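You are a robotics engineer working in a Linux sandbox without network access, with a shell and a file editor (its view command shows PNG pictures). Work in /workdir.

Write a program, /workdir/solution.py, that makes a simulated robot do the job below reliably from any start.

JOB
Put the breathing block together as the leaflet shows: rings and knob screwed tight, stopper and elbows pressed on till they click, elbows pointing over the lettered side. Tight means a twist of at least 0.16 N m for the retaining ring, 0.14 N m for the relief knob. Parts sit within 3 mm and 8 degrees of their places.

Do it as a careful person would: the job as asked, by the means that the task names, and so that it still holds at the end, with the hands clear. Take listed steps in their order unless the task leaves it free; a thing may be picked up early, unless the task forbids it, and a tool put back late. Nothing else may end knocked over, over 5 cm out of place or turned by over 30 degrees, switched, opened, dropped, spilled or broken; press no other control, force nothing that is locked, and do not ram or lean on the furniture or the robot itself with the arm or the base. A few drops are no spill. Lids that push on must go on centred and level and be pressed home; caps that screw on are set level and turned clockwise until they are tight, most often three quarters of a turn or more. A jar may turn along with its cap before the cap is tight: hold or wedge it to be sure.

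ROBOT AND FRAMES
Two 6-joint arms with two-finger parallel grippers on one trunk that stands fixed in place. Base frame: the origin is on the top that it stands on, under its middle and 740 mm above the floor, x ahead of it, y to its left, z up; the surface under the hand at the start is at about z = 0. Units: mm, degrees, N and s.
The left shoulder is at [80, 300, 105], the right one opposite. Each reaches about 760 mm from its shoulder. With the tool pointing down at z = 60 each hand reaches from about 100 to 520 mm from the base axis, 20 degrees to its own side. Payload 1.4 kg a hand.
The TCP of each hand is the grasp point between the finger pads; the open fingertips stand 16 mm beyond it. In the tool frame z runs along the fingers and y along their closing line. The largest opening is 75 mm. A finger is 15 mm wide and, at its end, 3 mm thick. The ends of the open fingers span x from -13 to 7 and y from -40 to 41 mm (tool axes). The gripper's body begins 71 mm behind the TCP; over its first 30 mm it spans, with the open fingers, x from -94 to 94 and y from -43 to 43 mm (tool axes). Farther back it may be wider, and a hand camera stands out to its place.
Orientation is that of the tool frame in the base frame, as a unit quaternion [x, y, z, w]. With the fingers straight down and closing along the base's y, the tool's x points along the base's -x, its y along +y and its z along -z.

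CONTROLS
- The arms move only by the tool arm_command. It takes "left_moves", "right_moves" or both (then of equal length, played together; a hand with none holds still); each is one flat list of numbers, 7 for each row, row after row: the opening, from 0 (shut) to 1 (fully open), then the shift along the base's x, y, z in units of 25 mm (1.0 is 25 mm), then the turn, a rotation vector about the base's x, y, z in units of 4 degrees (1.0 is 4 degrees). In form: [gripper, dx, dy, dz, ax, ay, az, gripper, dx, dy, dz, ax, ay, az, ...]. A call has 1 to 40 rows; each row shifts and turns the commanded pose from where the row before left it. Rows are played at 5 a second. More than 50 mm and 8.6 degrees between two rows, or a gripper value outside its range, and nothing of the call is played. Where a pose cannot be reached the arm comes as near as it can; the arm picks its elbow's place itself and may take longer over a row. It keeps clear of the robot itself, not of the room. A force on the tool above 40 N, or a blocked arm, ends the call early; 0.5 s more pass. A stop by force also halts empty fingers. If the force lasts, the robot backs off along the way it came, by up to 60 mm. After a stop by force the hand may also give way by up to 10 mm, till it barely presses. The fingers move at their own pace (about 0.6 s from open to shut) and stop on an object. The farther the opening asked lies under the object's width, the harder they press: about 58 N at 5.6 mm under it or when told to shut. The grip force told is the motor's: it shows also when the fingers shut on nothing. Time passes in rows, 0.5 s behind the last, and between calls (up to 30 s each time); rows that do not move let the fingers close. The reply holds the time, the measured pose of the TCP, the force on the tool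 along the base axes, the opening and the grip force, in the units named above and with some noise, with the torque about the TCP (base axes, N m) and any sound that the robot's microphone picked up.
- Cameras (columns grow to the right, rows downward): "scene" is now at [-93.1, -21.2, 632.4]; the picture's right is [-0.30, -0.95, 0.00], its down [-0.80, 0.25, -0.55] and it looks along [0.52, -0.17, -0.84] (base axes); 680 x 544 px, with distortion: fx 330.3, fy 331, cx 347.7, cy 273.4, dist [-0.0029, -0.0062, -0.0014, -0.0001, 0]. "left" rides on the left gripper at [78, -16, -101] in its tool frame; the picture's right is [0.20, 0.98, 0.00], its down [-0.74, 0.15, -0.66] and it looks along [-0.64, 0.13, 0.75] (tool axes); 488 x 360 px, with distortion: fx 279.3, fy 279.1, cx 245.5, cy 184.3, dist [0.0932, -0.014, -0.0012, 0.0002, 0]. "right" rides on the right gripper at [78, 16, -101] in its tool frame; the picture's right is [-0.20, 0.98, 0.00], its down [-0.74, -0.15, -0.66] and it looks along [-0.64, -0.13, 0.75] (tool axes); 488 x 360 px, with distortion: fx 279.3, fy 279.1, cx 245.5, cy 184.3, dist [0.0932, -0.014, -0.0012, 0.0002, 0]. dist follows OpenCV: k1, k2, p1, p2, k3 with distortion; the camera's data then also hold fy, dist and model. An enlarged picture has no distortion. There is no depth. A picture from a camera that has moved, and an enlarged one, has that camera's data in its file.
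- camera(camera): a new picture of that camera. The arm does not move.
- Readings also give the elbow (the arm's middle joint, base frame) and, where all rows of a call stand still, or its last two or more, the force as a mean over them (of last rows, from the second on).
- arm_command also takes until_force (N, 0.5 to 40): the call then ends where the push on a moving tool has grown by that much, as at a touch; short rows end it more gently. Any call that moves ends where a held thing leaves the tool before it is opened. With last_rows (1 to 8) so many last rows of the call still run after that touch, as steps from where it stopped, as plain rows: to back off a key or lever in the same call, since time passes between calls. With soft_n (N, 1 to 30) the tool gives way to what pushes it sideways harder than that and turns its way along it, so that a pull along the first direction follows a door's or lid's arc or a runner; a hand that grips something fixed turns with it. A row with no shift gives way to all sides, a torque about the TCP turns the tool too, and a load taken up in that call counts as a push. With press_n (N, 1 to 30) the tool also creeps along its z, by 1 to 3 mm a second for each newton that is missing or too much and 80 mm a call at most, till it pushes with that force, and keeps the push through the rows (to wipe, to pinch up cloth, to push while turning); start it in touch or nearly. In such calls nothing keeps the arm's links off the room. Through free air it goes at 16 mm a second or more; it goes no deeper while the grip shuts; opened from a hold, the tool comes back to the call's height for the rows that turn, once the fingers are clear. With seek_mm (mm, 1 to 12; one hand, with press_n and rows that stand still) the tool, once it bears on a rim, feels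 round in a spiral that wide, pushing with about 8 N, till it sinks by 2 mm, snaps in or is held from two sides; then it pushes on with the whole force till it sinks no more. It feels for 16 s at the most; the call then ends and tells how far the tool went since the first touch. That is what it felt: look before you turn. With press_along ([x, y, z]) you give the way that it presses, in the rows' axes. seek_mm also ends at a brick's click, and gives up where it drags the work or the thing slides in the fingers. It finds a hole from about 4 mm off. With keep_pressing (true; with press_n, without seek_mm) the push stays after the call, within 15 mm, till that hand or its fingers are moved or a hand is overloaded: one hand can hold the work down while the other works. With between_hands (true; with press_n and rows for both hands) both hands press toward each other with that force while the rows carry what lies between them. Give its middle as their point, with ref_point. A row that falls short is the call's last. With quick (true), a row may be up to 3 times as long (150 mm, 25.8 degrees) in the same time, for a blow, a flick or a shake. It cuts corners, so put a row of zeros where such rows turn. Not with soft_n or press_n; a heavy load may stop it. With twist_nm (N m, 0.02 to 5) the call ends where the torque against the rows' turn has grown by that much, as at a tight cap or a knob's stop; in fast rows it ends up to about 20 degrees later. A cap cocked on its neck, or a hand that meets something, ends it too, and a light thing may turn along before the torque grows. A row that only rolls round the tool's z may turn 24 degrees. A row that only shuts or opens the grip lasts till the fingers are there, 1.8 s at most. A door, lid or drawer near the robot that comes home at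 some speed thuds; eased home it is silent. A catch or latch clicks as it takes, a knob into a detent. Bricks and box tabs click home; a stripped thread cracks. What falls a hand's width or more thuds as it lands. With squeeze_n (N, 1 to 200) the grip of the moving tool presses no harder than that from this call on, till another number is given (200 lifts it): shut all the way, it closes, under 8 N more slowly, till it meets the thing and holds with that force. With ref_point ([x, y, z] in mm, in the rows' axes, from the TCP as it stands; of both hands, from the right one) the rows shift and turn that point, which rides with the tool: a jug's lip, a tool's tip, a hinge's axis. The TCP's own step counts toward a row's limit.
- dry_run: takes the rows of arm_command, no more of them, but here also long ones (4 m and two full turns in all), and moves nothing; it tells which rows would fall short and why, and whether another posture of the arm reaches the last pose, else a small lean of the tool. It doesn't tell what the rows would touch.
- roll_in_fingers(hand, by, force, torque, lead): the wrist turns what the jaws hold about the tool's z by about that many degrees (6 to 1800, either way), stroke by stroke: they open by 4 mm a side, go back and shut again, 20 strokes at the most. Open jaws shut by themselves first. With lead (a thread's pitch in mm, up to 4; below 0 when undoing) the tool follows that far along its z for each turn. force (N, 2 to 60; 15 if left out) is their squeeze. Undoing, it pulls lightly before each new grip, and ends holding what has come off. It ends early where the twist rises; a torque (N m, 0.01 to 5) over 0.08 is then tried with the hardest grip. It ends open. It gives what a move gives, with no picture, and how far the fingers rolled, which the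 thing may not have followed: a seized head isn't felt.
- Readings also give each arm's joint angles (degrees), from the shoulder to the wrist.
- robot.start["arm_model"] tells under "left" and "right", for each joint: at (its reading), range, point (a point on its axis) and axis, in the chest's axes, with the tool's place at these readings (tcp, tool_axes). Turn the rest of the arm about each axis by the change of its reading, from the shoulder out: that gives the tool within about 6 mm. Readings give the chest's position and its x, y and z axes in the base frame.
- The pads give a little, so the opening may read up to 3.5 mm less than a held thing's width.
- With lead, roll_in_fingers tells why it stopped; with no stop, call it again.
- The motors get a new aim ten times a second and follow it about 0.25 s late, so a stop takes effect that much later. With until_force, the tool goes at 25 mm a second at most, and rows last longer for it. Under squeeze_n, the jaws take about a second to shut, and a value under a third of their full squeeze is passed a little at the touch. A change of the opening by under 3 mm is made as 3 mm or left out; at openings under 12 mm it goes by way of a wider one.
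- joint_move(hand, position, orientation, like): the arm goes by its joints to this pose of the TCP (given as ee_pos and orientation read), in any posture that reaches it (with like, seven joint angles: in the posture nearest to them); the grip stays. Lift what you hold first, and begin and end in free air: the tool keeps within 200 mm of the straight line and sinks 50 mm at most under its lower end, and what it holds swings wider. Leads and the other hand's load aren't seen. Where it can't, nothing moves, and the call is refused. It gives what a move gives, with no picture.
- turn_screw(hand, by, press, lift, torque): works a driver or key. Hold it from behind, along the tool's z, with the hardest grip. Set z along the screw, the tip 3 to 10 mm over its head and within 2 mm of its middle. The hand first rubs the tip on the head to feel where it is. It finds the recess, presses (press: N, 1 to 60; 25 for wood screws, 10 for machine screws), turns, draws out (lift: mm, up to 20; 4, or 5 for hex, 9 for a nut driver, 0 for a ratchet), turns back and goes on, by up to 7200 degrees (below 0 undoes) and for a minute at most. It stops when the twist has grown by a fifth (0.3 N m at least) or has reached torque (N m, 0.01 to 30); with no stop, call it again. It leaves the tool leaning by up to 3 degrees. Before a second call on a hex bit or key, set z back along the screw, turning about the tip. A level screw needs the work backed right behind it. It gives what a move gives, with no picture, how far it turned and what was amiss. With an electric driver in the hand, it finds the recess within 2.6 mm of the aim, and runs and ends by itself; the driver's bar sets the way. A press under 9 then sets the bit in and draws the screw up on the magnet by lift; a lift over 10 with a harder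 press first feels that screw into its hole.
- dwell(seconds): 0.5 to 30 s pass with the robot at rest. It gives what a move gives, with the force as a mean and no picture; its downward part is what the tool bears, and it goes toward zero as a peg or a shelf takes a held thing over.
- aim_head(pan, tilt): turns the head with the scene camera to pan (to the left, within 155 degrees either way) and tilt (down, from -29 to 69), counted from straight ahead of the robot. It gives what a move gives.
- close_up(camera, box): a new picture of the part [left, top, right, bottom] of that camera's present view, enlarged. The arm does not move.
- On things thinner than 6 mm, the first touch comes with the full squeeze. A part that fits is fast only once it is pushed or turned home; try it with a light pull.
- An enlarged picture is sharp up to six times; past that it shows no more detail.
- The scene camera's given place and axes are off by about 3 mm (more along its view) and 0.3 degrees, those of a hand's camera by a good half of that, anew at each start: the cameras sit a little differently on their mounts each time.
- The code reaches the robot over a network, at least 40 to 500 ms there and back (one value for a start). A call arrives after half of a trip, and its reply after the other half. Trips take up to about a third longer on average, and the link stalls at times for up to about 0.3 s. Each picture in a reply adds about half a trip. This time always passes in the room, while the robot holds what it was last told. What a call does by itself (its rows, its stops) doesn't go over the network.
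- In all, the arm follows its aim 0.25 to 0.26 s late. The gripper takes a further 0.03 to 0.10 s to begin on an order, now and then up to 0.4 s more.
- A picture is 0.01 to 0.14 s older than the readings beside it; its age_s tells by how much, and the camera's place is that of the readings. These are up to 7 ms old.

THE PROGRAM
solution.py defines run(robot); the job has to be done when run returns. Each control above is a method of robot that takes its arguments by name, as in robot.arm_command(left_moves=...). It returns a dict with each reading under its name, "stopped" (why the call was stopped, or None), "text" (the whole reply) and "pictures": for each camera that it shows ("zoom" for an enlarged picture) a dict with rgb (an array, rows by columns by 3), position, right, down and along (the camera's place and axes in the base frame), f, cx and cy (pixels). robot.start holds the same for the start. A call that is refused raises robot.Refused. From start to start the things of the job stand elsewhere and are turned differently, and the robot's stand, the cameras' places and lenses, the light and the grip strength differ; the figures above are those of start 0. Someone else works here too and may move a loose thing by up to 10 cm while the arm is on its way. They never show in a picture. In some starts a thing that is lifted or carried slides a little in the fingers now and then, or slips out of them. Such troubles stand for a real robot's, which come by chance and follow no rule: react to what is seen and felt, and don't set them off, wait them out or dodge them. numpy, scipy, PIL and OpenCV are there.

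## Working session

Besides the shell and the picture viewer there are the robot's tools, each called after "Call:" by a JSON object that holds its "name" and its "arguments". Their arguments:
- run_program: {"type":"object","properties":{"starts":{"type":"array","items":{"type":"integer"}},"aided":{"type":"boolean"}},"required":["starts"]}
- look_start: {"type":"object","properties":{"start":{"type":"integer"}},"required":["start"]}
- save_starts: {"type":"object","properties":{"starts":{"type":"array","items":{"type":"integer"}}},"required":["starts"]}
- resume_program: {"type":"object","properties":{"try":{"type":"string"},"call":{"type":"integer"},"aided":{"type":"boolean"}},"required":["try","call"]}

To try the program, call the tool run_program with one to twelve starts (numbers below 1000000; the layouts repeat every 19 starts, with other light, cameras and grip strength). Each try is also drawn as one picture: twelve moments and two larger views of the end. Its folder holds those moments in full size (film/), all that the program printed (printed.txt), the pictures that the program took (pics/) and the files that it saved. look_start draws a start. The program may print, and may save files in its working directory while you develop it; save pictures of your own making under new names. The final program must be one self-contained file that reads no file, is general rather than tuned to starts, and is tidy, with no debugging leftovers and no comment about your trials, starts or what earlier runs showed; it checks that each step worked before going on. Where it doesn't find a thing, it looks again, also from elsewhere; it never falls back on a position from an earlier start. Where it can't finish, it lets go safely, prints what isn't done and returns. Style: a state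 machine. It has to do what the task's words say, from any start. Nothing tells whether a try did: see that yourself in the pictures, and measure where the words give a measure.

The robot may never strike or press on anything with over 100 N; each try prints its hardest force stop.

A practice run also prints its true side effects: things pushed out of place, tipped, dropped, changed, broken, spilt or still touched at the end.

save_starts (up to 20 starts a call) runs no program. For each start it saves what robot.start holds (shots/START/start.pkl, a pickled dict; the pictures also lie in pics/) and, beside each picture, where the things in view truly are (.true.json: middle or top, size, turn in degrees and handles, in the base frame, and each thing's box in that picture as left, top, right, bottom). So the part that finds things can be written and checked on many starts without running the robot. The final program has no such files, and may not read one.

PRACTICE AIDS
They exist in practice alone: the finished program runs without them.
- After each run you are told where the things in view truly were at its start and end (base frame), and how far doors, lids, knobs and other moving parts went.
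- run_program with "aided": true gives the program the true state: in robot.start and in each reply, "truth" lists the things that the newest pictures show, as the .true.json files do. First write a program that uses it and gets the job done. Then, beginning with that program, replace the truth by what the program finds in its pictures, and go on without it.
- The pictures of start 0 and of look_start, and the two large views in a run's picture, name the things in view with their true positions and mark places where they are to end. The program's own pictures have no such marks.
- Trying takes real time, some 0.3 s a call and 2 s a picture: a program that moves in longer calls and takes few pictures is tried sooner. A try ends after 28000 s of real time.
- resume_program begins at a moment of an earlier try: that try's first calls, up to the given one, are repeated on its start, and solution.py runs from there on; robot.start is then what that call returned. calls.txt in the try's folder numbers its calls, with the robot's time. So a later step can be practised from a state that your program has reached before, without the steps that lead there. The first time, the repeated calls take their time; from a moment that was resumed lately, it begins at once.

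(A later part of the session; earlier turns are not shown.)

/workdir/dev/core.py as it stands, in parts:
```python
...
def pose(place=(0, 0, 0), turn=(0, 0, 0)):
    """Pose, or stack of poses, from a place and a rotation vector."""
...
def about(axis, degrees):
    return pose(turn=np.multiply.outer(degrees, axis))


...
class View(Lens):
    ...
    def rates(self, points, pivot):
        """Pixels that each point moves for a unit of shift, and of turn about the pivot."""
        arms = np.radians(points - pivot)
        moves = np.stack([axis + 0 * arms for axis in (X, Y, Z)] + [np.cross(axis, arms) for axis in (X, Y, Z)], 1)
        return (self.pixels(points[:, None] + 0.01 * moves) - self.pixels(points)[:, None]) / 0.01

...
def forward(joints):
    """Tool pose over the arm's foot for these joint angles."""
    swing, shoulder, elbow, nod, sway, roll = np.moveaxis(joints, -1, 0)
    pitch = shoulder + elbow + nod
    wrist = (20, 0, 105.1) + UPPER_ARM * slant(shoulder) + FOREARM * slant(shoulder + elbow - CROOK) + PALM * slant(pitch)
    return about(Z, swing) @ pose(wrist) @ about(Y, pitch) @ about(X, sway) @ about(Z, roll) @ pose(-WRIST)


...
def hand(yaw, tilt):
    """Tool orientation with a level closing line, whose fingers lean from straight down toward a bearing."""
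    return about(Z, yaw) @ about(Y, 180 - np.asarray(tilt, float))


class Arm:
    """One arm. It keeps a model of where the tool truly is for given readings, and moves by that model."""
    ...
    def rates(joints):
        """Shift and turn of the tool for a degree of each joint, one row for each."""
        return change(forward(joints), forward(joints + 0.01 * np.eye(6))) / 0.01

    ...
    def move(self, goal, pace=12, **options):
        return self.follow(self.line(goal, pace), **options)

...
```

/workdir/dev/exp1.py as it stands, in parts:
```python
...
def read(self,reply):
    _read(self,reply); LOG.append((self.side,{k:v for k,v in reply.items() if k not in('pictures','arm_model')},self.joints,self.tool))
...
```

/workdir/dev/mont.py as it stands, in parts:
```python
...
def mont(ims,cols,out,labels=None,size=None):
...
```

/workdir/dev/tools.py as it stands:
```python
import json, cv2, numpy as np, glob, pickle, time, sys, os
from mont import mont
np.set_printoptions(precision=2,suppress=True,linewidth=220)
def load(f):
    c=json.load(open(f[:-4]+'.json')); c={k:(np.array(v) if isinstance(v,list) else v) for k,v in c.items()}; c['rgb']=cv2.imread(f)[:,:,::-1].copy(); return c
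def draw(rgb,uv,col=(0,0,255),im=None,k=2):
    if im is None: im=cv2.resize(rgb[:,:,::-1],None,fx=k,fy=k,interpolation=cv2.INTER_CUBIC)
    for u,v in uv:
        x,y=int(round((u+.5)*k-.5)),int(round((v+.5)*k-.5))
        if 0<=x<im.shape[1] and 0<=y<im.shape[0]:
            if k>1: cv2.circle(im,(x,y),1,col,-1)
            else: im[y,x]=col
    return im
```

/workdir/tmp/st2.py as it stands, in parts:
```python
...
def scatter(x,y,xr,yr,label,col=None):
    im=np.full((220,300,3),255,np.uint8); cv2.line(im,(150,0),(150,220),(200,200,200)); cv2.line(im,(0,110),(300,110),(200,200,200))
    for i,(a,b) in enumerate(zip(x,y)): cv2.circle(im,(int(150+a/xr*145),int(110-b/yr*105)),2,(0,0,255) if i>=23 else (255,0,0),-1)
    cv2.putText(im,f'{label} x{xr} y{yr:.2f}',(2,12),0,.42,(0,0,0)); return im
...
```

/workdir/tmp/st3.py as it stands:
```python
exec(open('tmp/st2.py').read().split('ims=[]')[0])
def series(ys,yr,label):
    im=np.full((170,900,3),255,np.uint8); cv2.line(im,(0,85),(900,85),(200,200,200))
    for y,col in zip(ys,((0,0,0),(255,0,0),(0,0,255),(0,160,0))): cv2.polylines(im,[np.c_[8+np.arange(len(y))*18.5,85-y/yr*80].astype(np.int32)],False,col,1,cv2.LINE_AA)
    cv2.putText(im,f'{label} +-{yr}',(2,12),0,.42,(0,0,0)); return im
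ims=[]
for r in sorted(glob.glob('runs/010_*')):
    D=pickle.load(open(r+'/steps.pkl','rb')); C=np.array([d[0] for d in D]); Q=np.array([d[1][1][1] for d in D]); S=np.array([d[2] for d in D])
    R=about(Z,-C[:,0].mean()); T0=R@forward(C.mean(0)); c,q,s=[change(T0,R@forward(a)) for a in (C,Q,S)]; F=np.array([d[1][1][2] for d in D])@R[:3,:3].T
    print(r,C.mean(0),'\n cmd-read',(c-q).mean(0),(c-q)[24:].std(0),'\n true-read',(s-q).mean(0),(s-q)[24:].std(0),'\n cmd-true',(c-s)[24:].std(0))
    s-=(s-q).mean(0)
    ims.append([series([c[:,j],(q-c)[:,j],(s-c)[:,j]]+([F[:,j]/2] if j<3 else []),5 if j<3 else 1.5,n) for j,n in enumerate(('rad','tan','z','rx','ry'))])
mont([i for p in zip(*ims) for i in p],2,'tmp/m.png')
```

View /workdir/tmp/m.png

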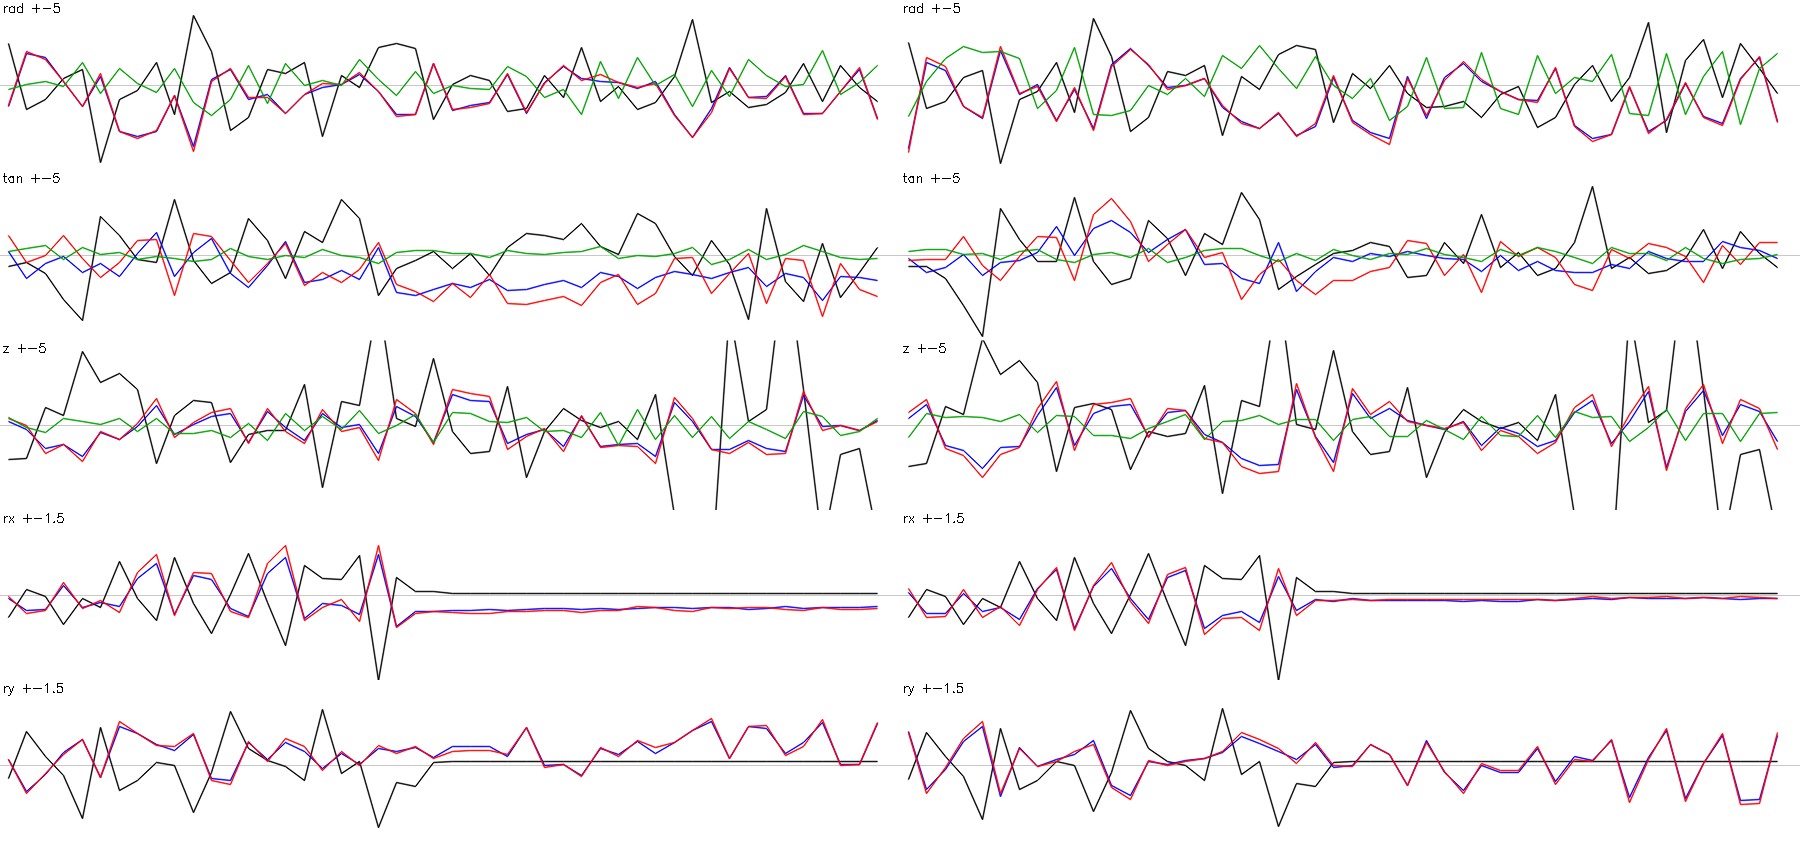

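```bash
cd /workdir && cat > tmp/st4.py <<'E'
exec(open('tmp/st2.py').read().split('ims=[]')[0])
for r in sorted(glob.glob('runs/010_*'))[1:]:
    D=pickle.load(open(r+'/steps.pkl','rb')); C=np.array([d[0] for d in D]); Q=np.array([d[1][1][1] for d in D]); m=C.mean(0)
    R=about(Z,-m[0])[:3,:3]; F=np.array([np.mean([x[2] for x in d[1][1:]],0) for d in D])@R.T; M=np.array([np.mean([x[3] for x in d[1][1:]],0) for d in D])@R.T
    for k in range(14,48): print(k,(C[k]-C[k-1])[1:4],(Q[k]-Q[k-1])[1:4],'lag',(C-Q)[k,1:4],F[k,[0,2]].round(1),M[k,1].round(2))
E
python tmp/st4.py
```

```text
14 [ 0.45 -0.57 -0.12] [ 0.08 -0.36 -0.01] lag [ 0.01  0.17 -0.19] [-0.9 -0.1] -0.01
15 [-0.17  0.22 -0.15] [-0.05  0.    0.04] lag [-0.11  0.39 -0.38] [0.7 0.9] 0.02
16 [-0.09 -0.53  0.35] [ 0.01 -0.32  0.05] lag [-0.21  0.18 -0.07] [-1.4 -1.8] -0.03
17 [0.25 1.06 0.03] [-0.06  1.63 -0.08] lag [ 0.11 -0.39  0.04] [2.6 1.2] 0.01
18 [-0.31 -0.76 -0.14] [-0.24 -0.67 -0.03] lag [ 0.04 -0.49 -0.07] [2.6 0.4] 0.04
19 [ 0.05 -0.01  0.2 ] [-0.2   0.46 -0.15] lag [ 0.29 -0.95  0.27] [4.6 1.4] 0.05
20 [-0.62 -0.7   0.09] [-0.56 -0.8  -0.02] lag [ 0.23 -0.85  0.37] [2. 0.] -0.02
21 [ 0.85  0.65 -0.67] [0.44 0.2  0.03] lag [ 0.63 -0.4  -0.33] [-0.1  0.4] 0.02
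22 [-0.12  0.27 -0.2 ] [ 0.26  0.36 -0.38] lag [ 0.25 -0.49 -0.15] [3. 1.] 0.07
23 [-0.56 -0.37  1.38] [-0.29 -0.34  0.65] lag [-0.02 -0.52  0.59] [ 0.2 -1.9] -0.02
24 [ 0.68  0.18 -0.85] [ 0.14 -0.03 -0.06] lag [ 0.53 -0.31 -0.2 ] [-1.5  0.6] 0.02
25 [-0.25  0.68 -0.43] [-0.04  0.69 -0.26] lag [ 0.31 -0.33 -0.37] [0.4 0.4] 0.04
26 [ 0.35 -0.55  0.19] [ 0.08 -0.28  0.02] lag [ 0.59 -0.59 -0.2 ] [-4.1 -1.7] 0.03
27 [-0.37 -0.38  0.75] [-0.05 -0.61  0.07] lag [ 0.27 -0.37  0.48] [-2.4 -1.6] -0.04
28 [-0.31  1.73 -1.42] [-0.07  1.39 -0.48] lag [ 0.04 -0.03 -0.47] [2.9 1. ] 0.05
29 [ 0.07 -0.74  0.68] [ 0.05 -0.62 -0.04] lag [ 0.05 -0.15  0.25] [-1.7 -1.4] 0.0
30 [ 0.09 -0.45  0.36] [-0.03 -0.35  0.05] lag [ 0.17 -0.24  0.55] [-2.7 -1.6] -0.04
31 [-0.26  0.54 -0.27] [-0.08  0.58 -0.04] lag [-0.01 -0.29  0.32] [4.1 1.2] -0.0
32 [ 0.35 -0.41  0.05] [ 0.08 -0.27  0.06] lag [ 0.26 -0.43  0.31] [-2.5 -1.5] 0.0
33 [ 0.13 -0.27  0.14] [0. 0. 0.] lag [ 0.39 -0.69  0.46] [-2.8 -1.4] -0.02
34 [-0.65  1.2  -0.55] [-0.2   0.69 -0.03] lag [-0.07 -0.18 -0.06] [4.  1.2] 0.01
35 [ 0.21 -0.94  0.74] [ 0.05 -0.75  0.07] lag [ 0.08 -0.37  0.6 ] [-1.2 -1.3] -0.03
36 [ 0.4   1.14 -1.54] [ 0.03  1.23 -0.8 ] lag [ 0.45 -0.46 -0.14] [0.9 1.3] 0.04
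37 [ 0.29 -0.13 -0.15] [ 0.01  0.1  -0.19] lag [ 0.73 -0.7  -0.1 ] [-0.2  1.2] 0.03
38 [-0.56  1.38 -0.83] [-0.1   1.28 -0.8 ] lag [ 0.27 -0.61 -0.13] [3.2 1.3] 0.01
39 [ 0.61 -4.67  4.07] [ 0.19 -4.29  3.02] lag [ 0.68 -0.99  0.92] [-3.3 -1.9] -0.05
40 [ 0.72  0.57 -1.29] [ 0.86 -0.12  0.01] lag [ 0.55 -0.3  -0.38] [-3.5 -0.9] 0.02
41 [-1.7   2.29 -0.59] [-1.06  2.4  -0.84] lag [-0.09 -0.42 -0.14] [4.5 1.2] 0.04
42 [ 1.35 -4.22  2.88] [ 0.62 -3.85  1.96] lag [ 0.63 -0.79  0.78] [-4.1 -1.9] -0.05
43 [ 0.12  1.82 -1.93] [ 0.32  1.17 -0.85] lag [ 0.43 -0.14 -0.31] [0.4 1.6] 0.07
44 [-1.02  3.72 -2.7 ] [-0.61  3.71 -2.58] lag [ 0.02 -0.13 -0.43] [4.3 1.1] 0.03
45 [ 0.89 -2.61  1.73] [ 0.31 -2.1   0.57] lag [ 0.6  -0.64  0.72] [-4.4 -1.6] -0.07
46 [-0.39  0.49 -0.1 ] [-0.03  0.08 -0.01] lag [ 0.25 -0.23  0.63] [1.1 1.1] -0.03
47 [-0.44  1.91 -1.47] [-0.18  1.84 -0.46] lag [-0.01 -0.16 -0.38] [4.  1.4] 0.04
```

```bash
cd /workdir && cat > tmp/st5.py <<'E'
exec(open('tmp/st3.py').read().split('\nims=[]')[0])
ims=[]
for r in sorted(glob.glob('runs/010_*')):
    D=pickle.load(open(r+'/steps.pkl','rb')); C=np.array([d[0] for d in D]); Q=np.array([d[1][1][1] for d in D]); m=C.mean(0)
    F=np.array([np.mean([x[2] for x in d[1][1:]],0) for d in D]); J=Arm.rates(m)[:,:3].T*57.3/1000
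    tau=-np.linalg.solve(J[:,:3],J@J.T@F.T).T; lag=C-Q; dq=np.diff(Q,axis=0,prepend=Q[:1])
    ims.append([series([np.clip(dq[:,j],-1,1),lag[:,j],tau[:,j]/3],1.2,f'j{j+1} dq(k) lag(b) tau/3(r)') for j in range(3)]+[np.hstack([scatter(dq[:,j],tau[:,j],1.2,3,'tau vs dq')[25:195] for j in range(3)])])
mont([i for p in zip(*ims) for i in p],2,'tmp/m.png')
E
python tmp/st5.py
```

```text
(no output)
```

View /workdir/tmp/m.png

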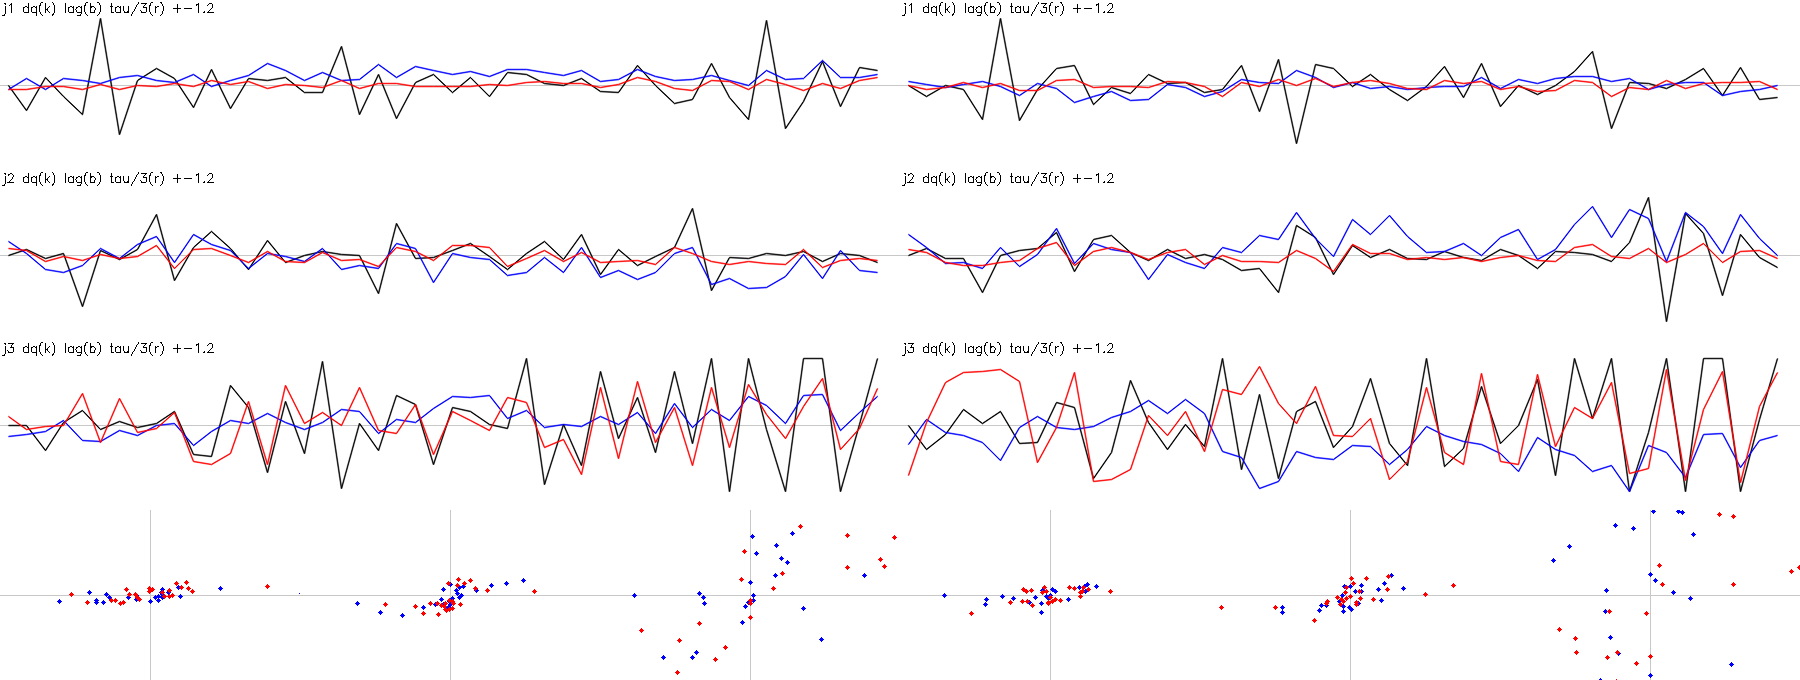

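```bash
cd /workdir && cat > solution.py <<'E'
import sys; sys.path.insert(0,'/workdir/dev')
from exp1 import *
def run(robot):
    A=Arm(robot,'left'); D={}
    A.move(pose((440,300,130))@hand(0,15))
    print(robot.dry_run(left_moves=[1,0.1,0,0,0,0,0])['text'][:400])
    def test(name,seq,**kw):
        D[name]=[]
        for rows in seq:
            r=robot.arm_command(left_moves=[float(x) for row in rows for x in (1,*np.divide(row,25),0,0,0)],**kw); A.read(r)
            D[name].append((np.sum(rows,0),A.joints,A.force))
    O=(0,0,0)
    test('zero',[[O,O]]*8)
    test('tiny',[[(0.02*(-1)**k,0,0),O] for k in range(12)])
    test('x1',[[(1*(-1)**k,0,0),O] for k in range(12)])
    test('x3',[[(3*(-1)**k,0,0),O] for k in range(12)])
    test('x3 one',[[(3*(-1)**k,0,0)] for k in range(12)])
    test('z10',[[(0,0,2.5*(-1)**k)]*4 for k in range(12)])
    test('updown',[[(0,0,5)]*2+[(0,0,-2.5)]*4 for k in range(12)])
    test('ramp',[[(0.5*(-1)**(k//12),0,0)] for k in range(24)])
    test('rampz',[[(0,0,-1.5*(-1)**(k//12))] for k in range(24)])
    pickle.dump(D,open('steps.pkl','wb'))
E
```

```text
(no output)
```

Call:
{"name": "run_program", "arguments": {"starts": [9]}}

```text
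start 9: the program ran to its end; ended at 178 s after 130 calls; force stops 0; side effects: none; picture: runs/011_start9/film.png
truly, at the start (base frame, mm): breathing block middle [306.0, -48.0, 31.0], turned -168.0 degrees; valve seat middle [234.0, 135.0, 29.0], turned -88.0 degrees; valve disc middle [231.0, 215.0, 14.0], turned -88.0 degrees; valve dome middle [310.0, 137.0, 27.0], turned -88.0 degrees; flow sensor middle [228.0, 297.0, 22.0], turned -88.0 degrees; valve seat middle [248.0, -261.0, 29.0], turned -86.0 degrees; valve disc middle [270.0, -365.0, 14.0], turned 164.0 degrees; flow sensor middle [430.0, -400.0, 22.0], turned 42.0 degrees; relief poppet middle [413.0, 178.0, 24.0], turned 108.0 degrees; relief spring middle [402.0, 235.0, 23.0], turned -99.0 degrees; retaining ring middle [309.0, 222.0, 16.0], turned -88.0 degrees; hose elbow middle [386.0, 300.0, 27.0], turned -35.0 degrees; retaining ring middle [332.0, -340.0, 16.0], turned -86.0 degrees; hose elbow middle [370.0, -439.0, 27.0], turned -29.0 degrees; relief knob middle [402.0, -258.0, 24.0], turned -86.0 degrees; port stopper middle [242.0, -183.0, 11.0], turned 74.0 degrees
truly, at the end (base frame, mm): breathing block middle [306.0, -48.0, 31.0], turned -168.0 degrees; valve seat middle [234.0, 135.0, 29.0], turned -88.0 degrees; valve disc middle [231.0, 215.0, 14.0], turned -88.0 degrees; valve dome middle [310.0, 137.0, 27.0], turned -88.0 degrees; flow sensor middle [228.0, 297.0, 22.0], turned -88.0 degrees; valve seat middle [248.0, -261.0, 29.0], turned -86.0 degrees; valve disc middle [270.0, -365.0, 14.0], turned 164.0 degrees; flow sensor middle [430.0, -400.0, 22.0], turned 42.0 degrees; relief poppet middle [413.0, 178.0, 24.0], turned 108.0 degrees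; relief spring middle [402.0, 235.0, 23.0], turned -99.0 degrees; retaining ring middle [309.0, 222.0, 16.0], turned -88.0 degrees; hose elbow middle [386.0, 300.0, 27.0], turned -35.0 degrees; retaining ring middle [332.0, -340.0, 16.0], turned -86.0 degrees; hose elbow middle [370.0, -439.0, 27.0], turned -29.0 degrees; relief knob middle [402.0, -258.0, 24.0], turned -86.0 degrees; port stopper middle [242.0, -183.0, 11.0], turned 74.0 degrees
every row is in reach
```

```bash
cd /workdir && cat > tmp/st6.py <<'E'
exec(open('tmp/st2.py').read().split('ims=[]')[0])
np.set_printoptions(precision=1)
D=pickle.load(open('runs/011_start9/steps.pkl','rb')); c=np.array([380,0,130.])
for n,L in D.items():
    C=c+np.cumsum([l[0] for l in L],0); c=C[-1]; Q=np.array([l[1] for l in L]); P=forward(Q)[:,:3,3]
    print(n); print(' x',(P-C)[:,0]); print(' z',(P-C)[:,2]); print(' y',(P-C)[:,1]); print(' Fx',np.array([l[2][0] for l in L]))
E
python tmp/st6.py
```

```text
zero
 x [-2.2 -2.2 -2.2 -2.2 -2.2 -2.2 -2.2 -2.2]
 z [0.9 0.9 0.9 0.9 0.9 0.9 0.9 0.9]
 y [1.5 1.5 1.5 1.5 1.5 1.5 1.5 1.5]
 Fx [3.  3.6 3.3 2.3 4.7 2.6 3.2 3.6]
tiny
 x [-2.3 -2.2 -2.3 -2.2 -2.3 -2.2 -2.3 -2.2 -2.3 -2.2 -2.3 -2.2]
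 z [0.9 0.9 0.9 0.9 0.9 0.9 0.9 0.9 0.9 0.9 0.9 0.9]
 y [1.5 1.5 1.5 1.5 1.5 1.5 1.5 1.5 1.5 1.5 1.5 1.5]
 Fx [4.  3.3 4.1 2.1 3.2 3.  2.5 3.1 3.1 2.9 3.4 2.6]
x1
 x [-2.8 -1.8 -1.7 -1.2 -2.  -1.4 -2.4 -2.  -2.9 -1.9 -1.  -0.3]
 z [ 1.2  1.2  2.4  1.7  1.2  0.2  0.1 -0.8 -0.8 -0.8  0.8  1. ]
 y [1.3 1.3 1.1 1.4 1.3 1.3 1.3 1.5 1.5 1.5 1.4 1.5]
 Fx [-3.  -2.4 -3.7  1.3 -4.   2.3  0.7  2.4  0.1  0.8 -3.4  2.1]
x3
 x [ 0.2 -0.2 -0.9 -0.   0.2  0.7 -0.8 -0.5 -1.6 -0.9 -2.2 -2.1]
 z [ 1.6 -0.9  1.3 -0.1  1.2 -0.4  0.6 -0.7  1.  -0.3  1.1 -1.2]
 y [1.6 1.8 1.5 0.8 1.1 1.4 1.1 0.7 1.  0.6 0.6 1.1]
 Fx [-3.1  3.9 -3.9  3.7 -3.6  4.7 -2.6  4.  -3.2  3.3 -3.6  2.4]
x3 one
 x [-1.8 -1.5 -2.1 -0.5 -1.1 -0.9 -0.4  1.1 -1.4  0.6 -2.2 -1. ]
 z [ 0.9 -1.2  0.6 -0.4  1.  -1.2  1.4 -0.   0.2 -0.6 -0.9 -1.1]
 y [1.5 1.3 1.5 1.6 1.  0.9 1.2 1.5 1.8 1.4 0.8 1.3]
 Fx [-3.3  4.2 -4.2  4.1 -3.8  3.5 -3.8  2.5 -4.1  3.1 -1.6  4.3]
z10
 x [ 2.4 -1.8  2.3 -0.9  2.6 -1.2  2.2 -1.4  1.9 -0.8  2.  -1.1]
 z [-0.8 -1.2 -1.8  0.1  0.6  0.9 -1.4 -0.6 -1.1  0.6 -0.7  0.2]
 y [1.2 1.5 1.5 1.6 2.1 1.1 1.2 1.3 0.5 2.1 0.8 2.1]
 Fx [-2.3  3.7 -1.8  2.6 -3.2  2.8 -1.6  4.2 -0.4  2.3 -1.2  2.2]
updown
 x [-1.8 -1.4 -1.7 -1.6 -1.  -2.1 -1.8 -2.  -1.5 -1.1 -1.3 -1.7]
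 z [-0.8 -1.3 -0.9 -1.   0.3 -1.4 -0.4  0.7  0.   0.6  0.9  1.2]
 y [0.1 1.2 2.1 1.9 1.1 1.6 1.1 1.8 1.3 2.  1.  2.1]
 Fx [3.5 3.3 3.3 3.  2.3 3.8 2.3 3.1 2.8 1.  2.2 3.1]
ramp
 x [-1.5 -1.8 -2.3 -2.4 -2.9 -1.6 -2.1 -1.1 -0.2 -0.6 -1.3 -1.8 -1.3 -2.  -1.6 -1.1 -1.6 -1.4 -0.9 -0.5 -1.  -0.9 -1.2 -0.2]
 z [ 1.   0.9  0.9  1.1  1.1  1.   1.   1.4  0.8  0.9  1.   1.   1.  -0.4 -0.3 -0.3 -0.8 -1.  -1.  -0.6 -0.1 -0.8 -1.4 -1.6]
 y [1.5 1.  1.3 1.7 1.7 1.1 1.1 1.3 0.9 0.9 1.3 1.3 1.3 0.9 0.6 0.6 1.4 1.8 1.8 1.3 1.6 1.3 0.8 1.3]
 Fx [ 1.7  0.7  0.1 -4.3 -3.7 -3.6 -3.8 -4.4 -3.9 -4.3 -0.9  0.6  0.3  1.9  3.2  2.   3.5  3.   2.8  4.2  4.   4.4  3.8  2.9]
rampz
 x [-0.2 -0.3 -0.7 -0.6  0.2 -0.4 -0.3  0.2 -0.4 -1.3 -1.1 -1.6 -0.9 -0.3  2.   2.1  2.2  1.3  1.8  2.5  1.6  2.6  2.   2.8]
 z [-0.1 -0.8 -0.8 -0.7 -0.3 -1.1 -0.8 -0.3 -0.5 -1.6 -0.4 -1.  -2.5 -2.7 -1.5 -1.5 -1.5 -2.5 -2.2 -1.1 -1.5 -0.1 -1.1  0. ]
 y [1.3 1.1 1.3 0.6 1.4 1.7 1.4 0.6 1.3 1.7 1.1 1.1 1.3 1.2 1.3 1.7 2.  1.4 1.3 0.8 1.6 0.9 0.8 1. ]
 Fx [ 4.6  3.4  4.1  3.   3.   3.8  3.   2.9  4.   4.2  3.6  2.7 -0.6  0.4  0.2 -1.4 -1.   0.8  0.  -0.6  0.1 -2.2 -1.  -2. ]
```

```bash
cd /workdir && python - <<'E'
s=open('solution.py').read()
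i=s.index("    test('zero'"); j=s.index("    pickle.dump")
s=s[:i]+'''    for d,n in ((.04,40),(.09,20),(.2,10),(.4,5),(2,1)):
        test(f'up{d}',[[(0,0,9)]*4+[(0,0,-4)]*2])
        test(f'creep{d}',[[(0,0,-d)]*n for k in range(14)])
'''+s[j:]
open('solution.py','w').write(s)
s=open('tmp/st6.py').read().replace('011','012').replace("    print(n);","    if n[0]=='c': print(n);").replace("; print(' Fx',np.array([l[2][0] for l in L]))","")
open('tmp/st6.py','w').write(s)
E
```

```text
(no output)
```

Call:
{"name": "run_program", "arguments": {"starts": [9], "aided": true}}

```text
start 9: the program ran to its end; ended at 292 s after 77 calls; force stops 0; side effects: none; picture: runs/012_start9/film.png
truly, at the start (base frame, mm): breathing block middle [306.0, -48.0, 31.0], turned -168.0 degrees; valve seat middle [234.0, 135.0, 29.0], turned -88.0 degrees; valve disc middle [231.0, 215.0, 14.0], turned -88.0 degrees; valve dome middle [310.0, 137.0, 27.0], turned -88.0 degrees; flow sensor middle [228.0, 297.0, 22.0], turned -88.0 degrees; valve seat middle [248.0, -261.0, 29.0], turned -86.0 degrees; valve disc middle [270.0, -365.0, 14.0], turned 164.0 degrees; flow sensor middle [430.0, -400.0, 22.0], turned 42.0 degrees; relief poppet middle [413.0, 178.0, 24.0], turned 108.0 degrees; relief spring middle [402.0, 235.0, 23.0], turned -99.0 degrees; retaining ring middle [309.0, 222.0, 16.0], turned -88.0 degrees; hose elbow middle [386.0, 300.0, 27.0], turned -35.0 degrees; retaining ring middle [332.0, -340.0, 16.0], turned -86.0 degrees; hose elbow middle [370.0, -439.0, 27.0], turned -29.0 degrees; relief knob middle [402.0, -258.0, 24.0], turned -86.0 degrees; port stopper middle [242.0, -183.0, 11.0], turned 74.0 degrees
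truly, at the end (base frame, mm): breathing block middle [306.0, -48.0, 31.0], turned -168.0 degrees; valve seat middle [234.0, 135.0, 29.0], turned -88.0 degrees; valve disc middle [231.0, 215.0, 14.0], turned -88.0 degrees; valve dome middle [310.0, 137.0, 27.0], turned -88.0 degrees; flow sensor middle [228.0, 297.0, 22.0], turned -88.0 degrees; valve seat middle [248.0, -261.0, 29.0], turned -86.0 degrees; valve disc middle [270.0, -365.0, 14.0], turned 164.0 degrees; flow sensor middle [430.0, -400.0, 22.0], turned 42.0 degrees; relief poppet middle [413.0, 178.0, 24.0], turned 108.0 degrees; relief spring middle [402.0, 235.0, 23.0], turned -99.0 degrees; retaining ring middle [309.0, 222.0, 16.0], turned -88.0 degrees; hose elbow middle [386.0, 300.0, 27.0], turned -35.0 degrees; retaining ring middle [332.0, -340.0, 16.0], turned -86.0 degrees; hose elbow middle [370.0, -439.0, 27.0], turned -29.0 degrees; relief knob middle [402.0, -258.0, 24.0], turned -86.0 degrees; port stopper middle [242.0, -183.0, 11.0], turned 74.0 degrees
every row is in reach
```

```bash
cd /workdir && python tmp/st6.py
```

```text
creep0.04
 x [-0.8 -0.8 -0.8 -0.8 -0.8 -0.8 -0.8 -0.8 -0.8 -0.8 -0.8 -0.8 -0.8 -0.8]
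 z [ 4.1  5.7  7.3  8.9 10.5 12.1 13.7 15.3 16.9 18.5 20.1 21.7 23.3 24.9]
 y [1.1 1.1 1.1 1.1 1.1 1.1 1.1 1.1 1.1 1.2 1.2 1.2 1.2 1.2]
creep0.09
 x [-1.  -2.1 -1.6 -1.  -1.5 -0.8 -1.  -1.8 -1.  -1.6 -1.2 -1.2 -1.9 -1.2]
 z [21.9 21.  20.4 21.4 20.3 20.5 19.5 19.6 20.3 19.8 18.8 19.1 19.4 19.1]
 y [1.1 1.5 0.9 1.2 1.6 0.9 1.2 1.  0.8 1.7 1.  1.2 1.1 1.8]
creep0.2
 x [-0.4 -0.9 -0.7 -1.  -0.8 -1.  -1.1 -0.9 -1.  -1.3 -1.8 -1.  -0.8 -1.5]
 z [20.3 18.1 19.3 19.9 18.9 18.4 19.7 18.4 18.7 20.2 18.4 19.4 19.5 18.8]
 y [1.9 1.6 0.8 1.7 0.3 1.  1.2 1.4 1.5 1.  1.2 0.8 1.9 1.1]
creep0.4
 x [-0.2 -1.1 -1.2 -1.6 -1.7 -2.  -1.3 -1.8 -1.6 -1.7 -1.1 -0.7 -0.9 -1.6]
 z [18.1 18.6 18.8 19.1 18.3 18.1 19.3 18.1 19.8 19.4 20.  18.5 18.3 19.4]
 y [1.2 1.3 1.4 1.  1.1 2.  1.1 1.2 1.4 1.4 1.  1.  0.4 1.1]
creep2
 x [-0.8 -1.3 -1.3 -1.9 -1.9 -1.4 -0.8 -1.3 -0.6 -1.2 -0.7 -0.3 -0.5 -1.1]
 z [20.2 18.5 18.6 18.9 18.4 18.7 19.3 18.5 17.9 18.5 18.6 19.1 19.7 18.6]
 y [2.4 1.6 1.5 2.  2.2 1.5 1.3 2.  1.3 1.8 1.9 1.3 2.2 1.8]
```

```bash
cd /workdir && python - <<'E'
import sys; sys.path.insert(0,'dev')
from core import *; from tools import *
LOG,IMS,A=pickle.load(open('runs/009_start9/log.pkl','rb'))
idx=[i for i,m in enumerate(IMS) if 'dome' in m[4]]; idx=[idx[0],idx[2],idx[-1]]+[i for i,m in enumerate(IMS) if 'ring check' in m[4] or 'disc check' in m[4]]
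mont([cv2.resize(IMS[i][0]['rgb'][:,:,::-1],None,fx=1.3,fy=1.3) for i in idx],3,'tmp/m.png',[IMS[i][4] for i in idx])
E
```

```text
(no output)
```

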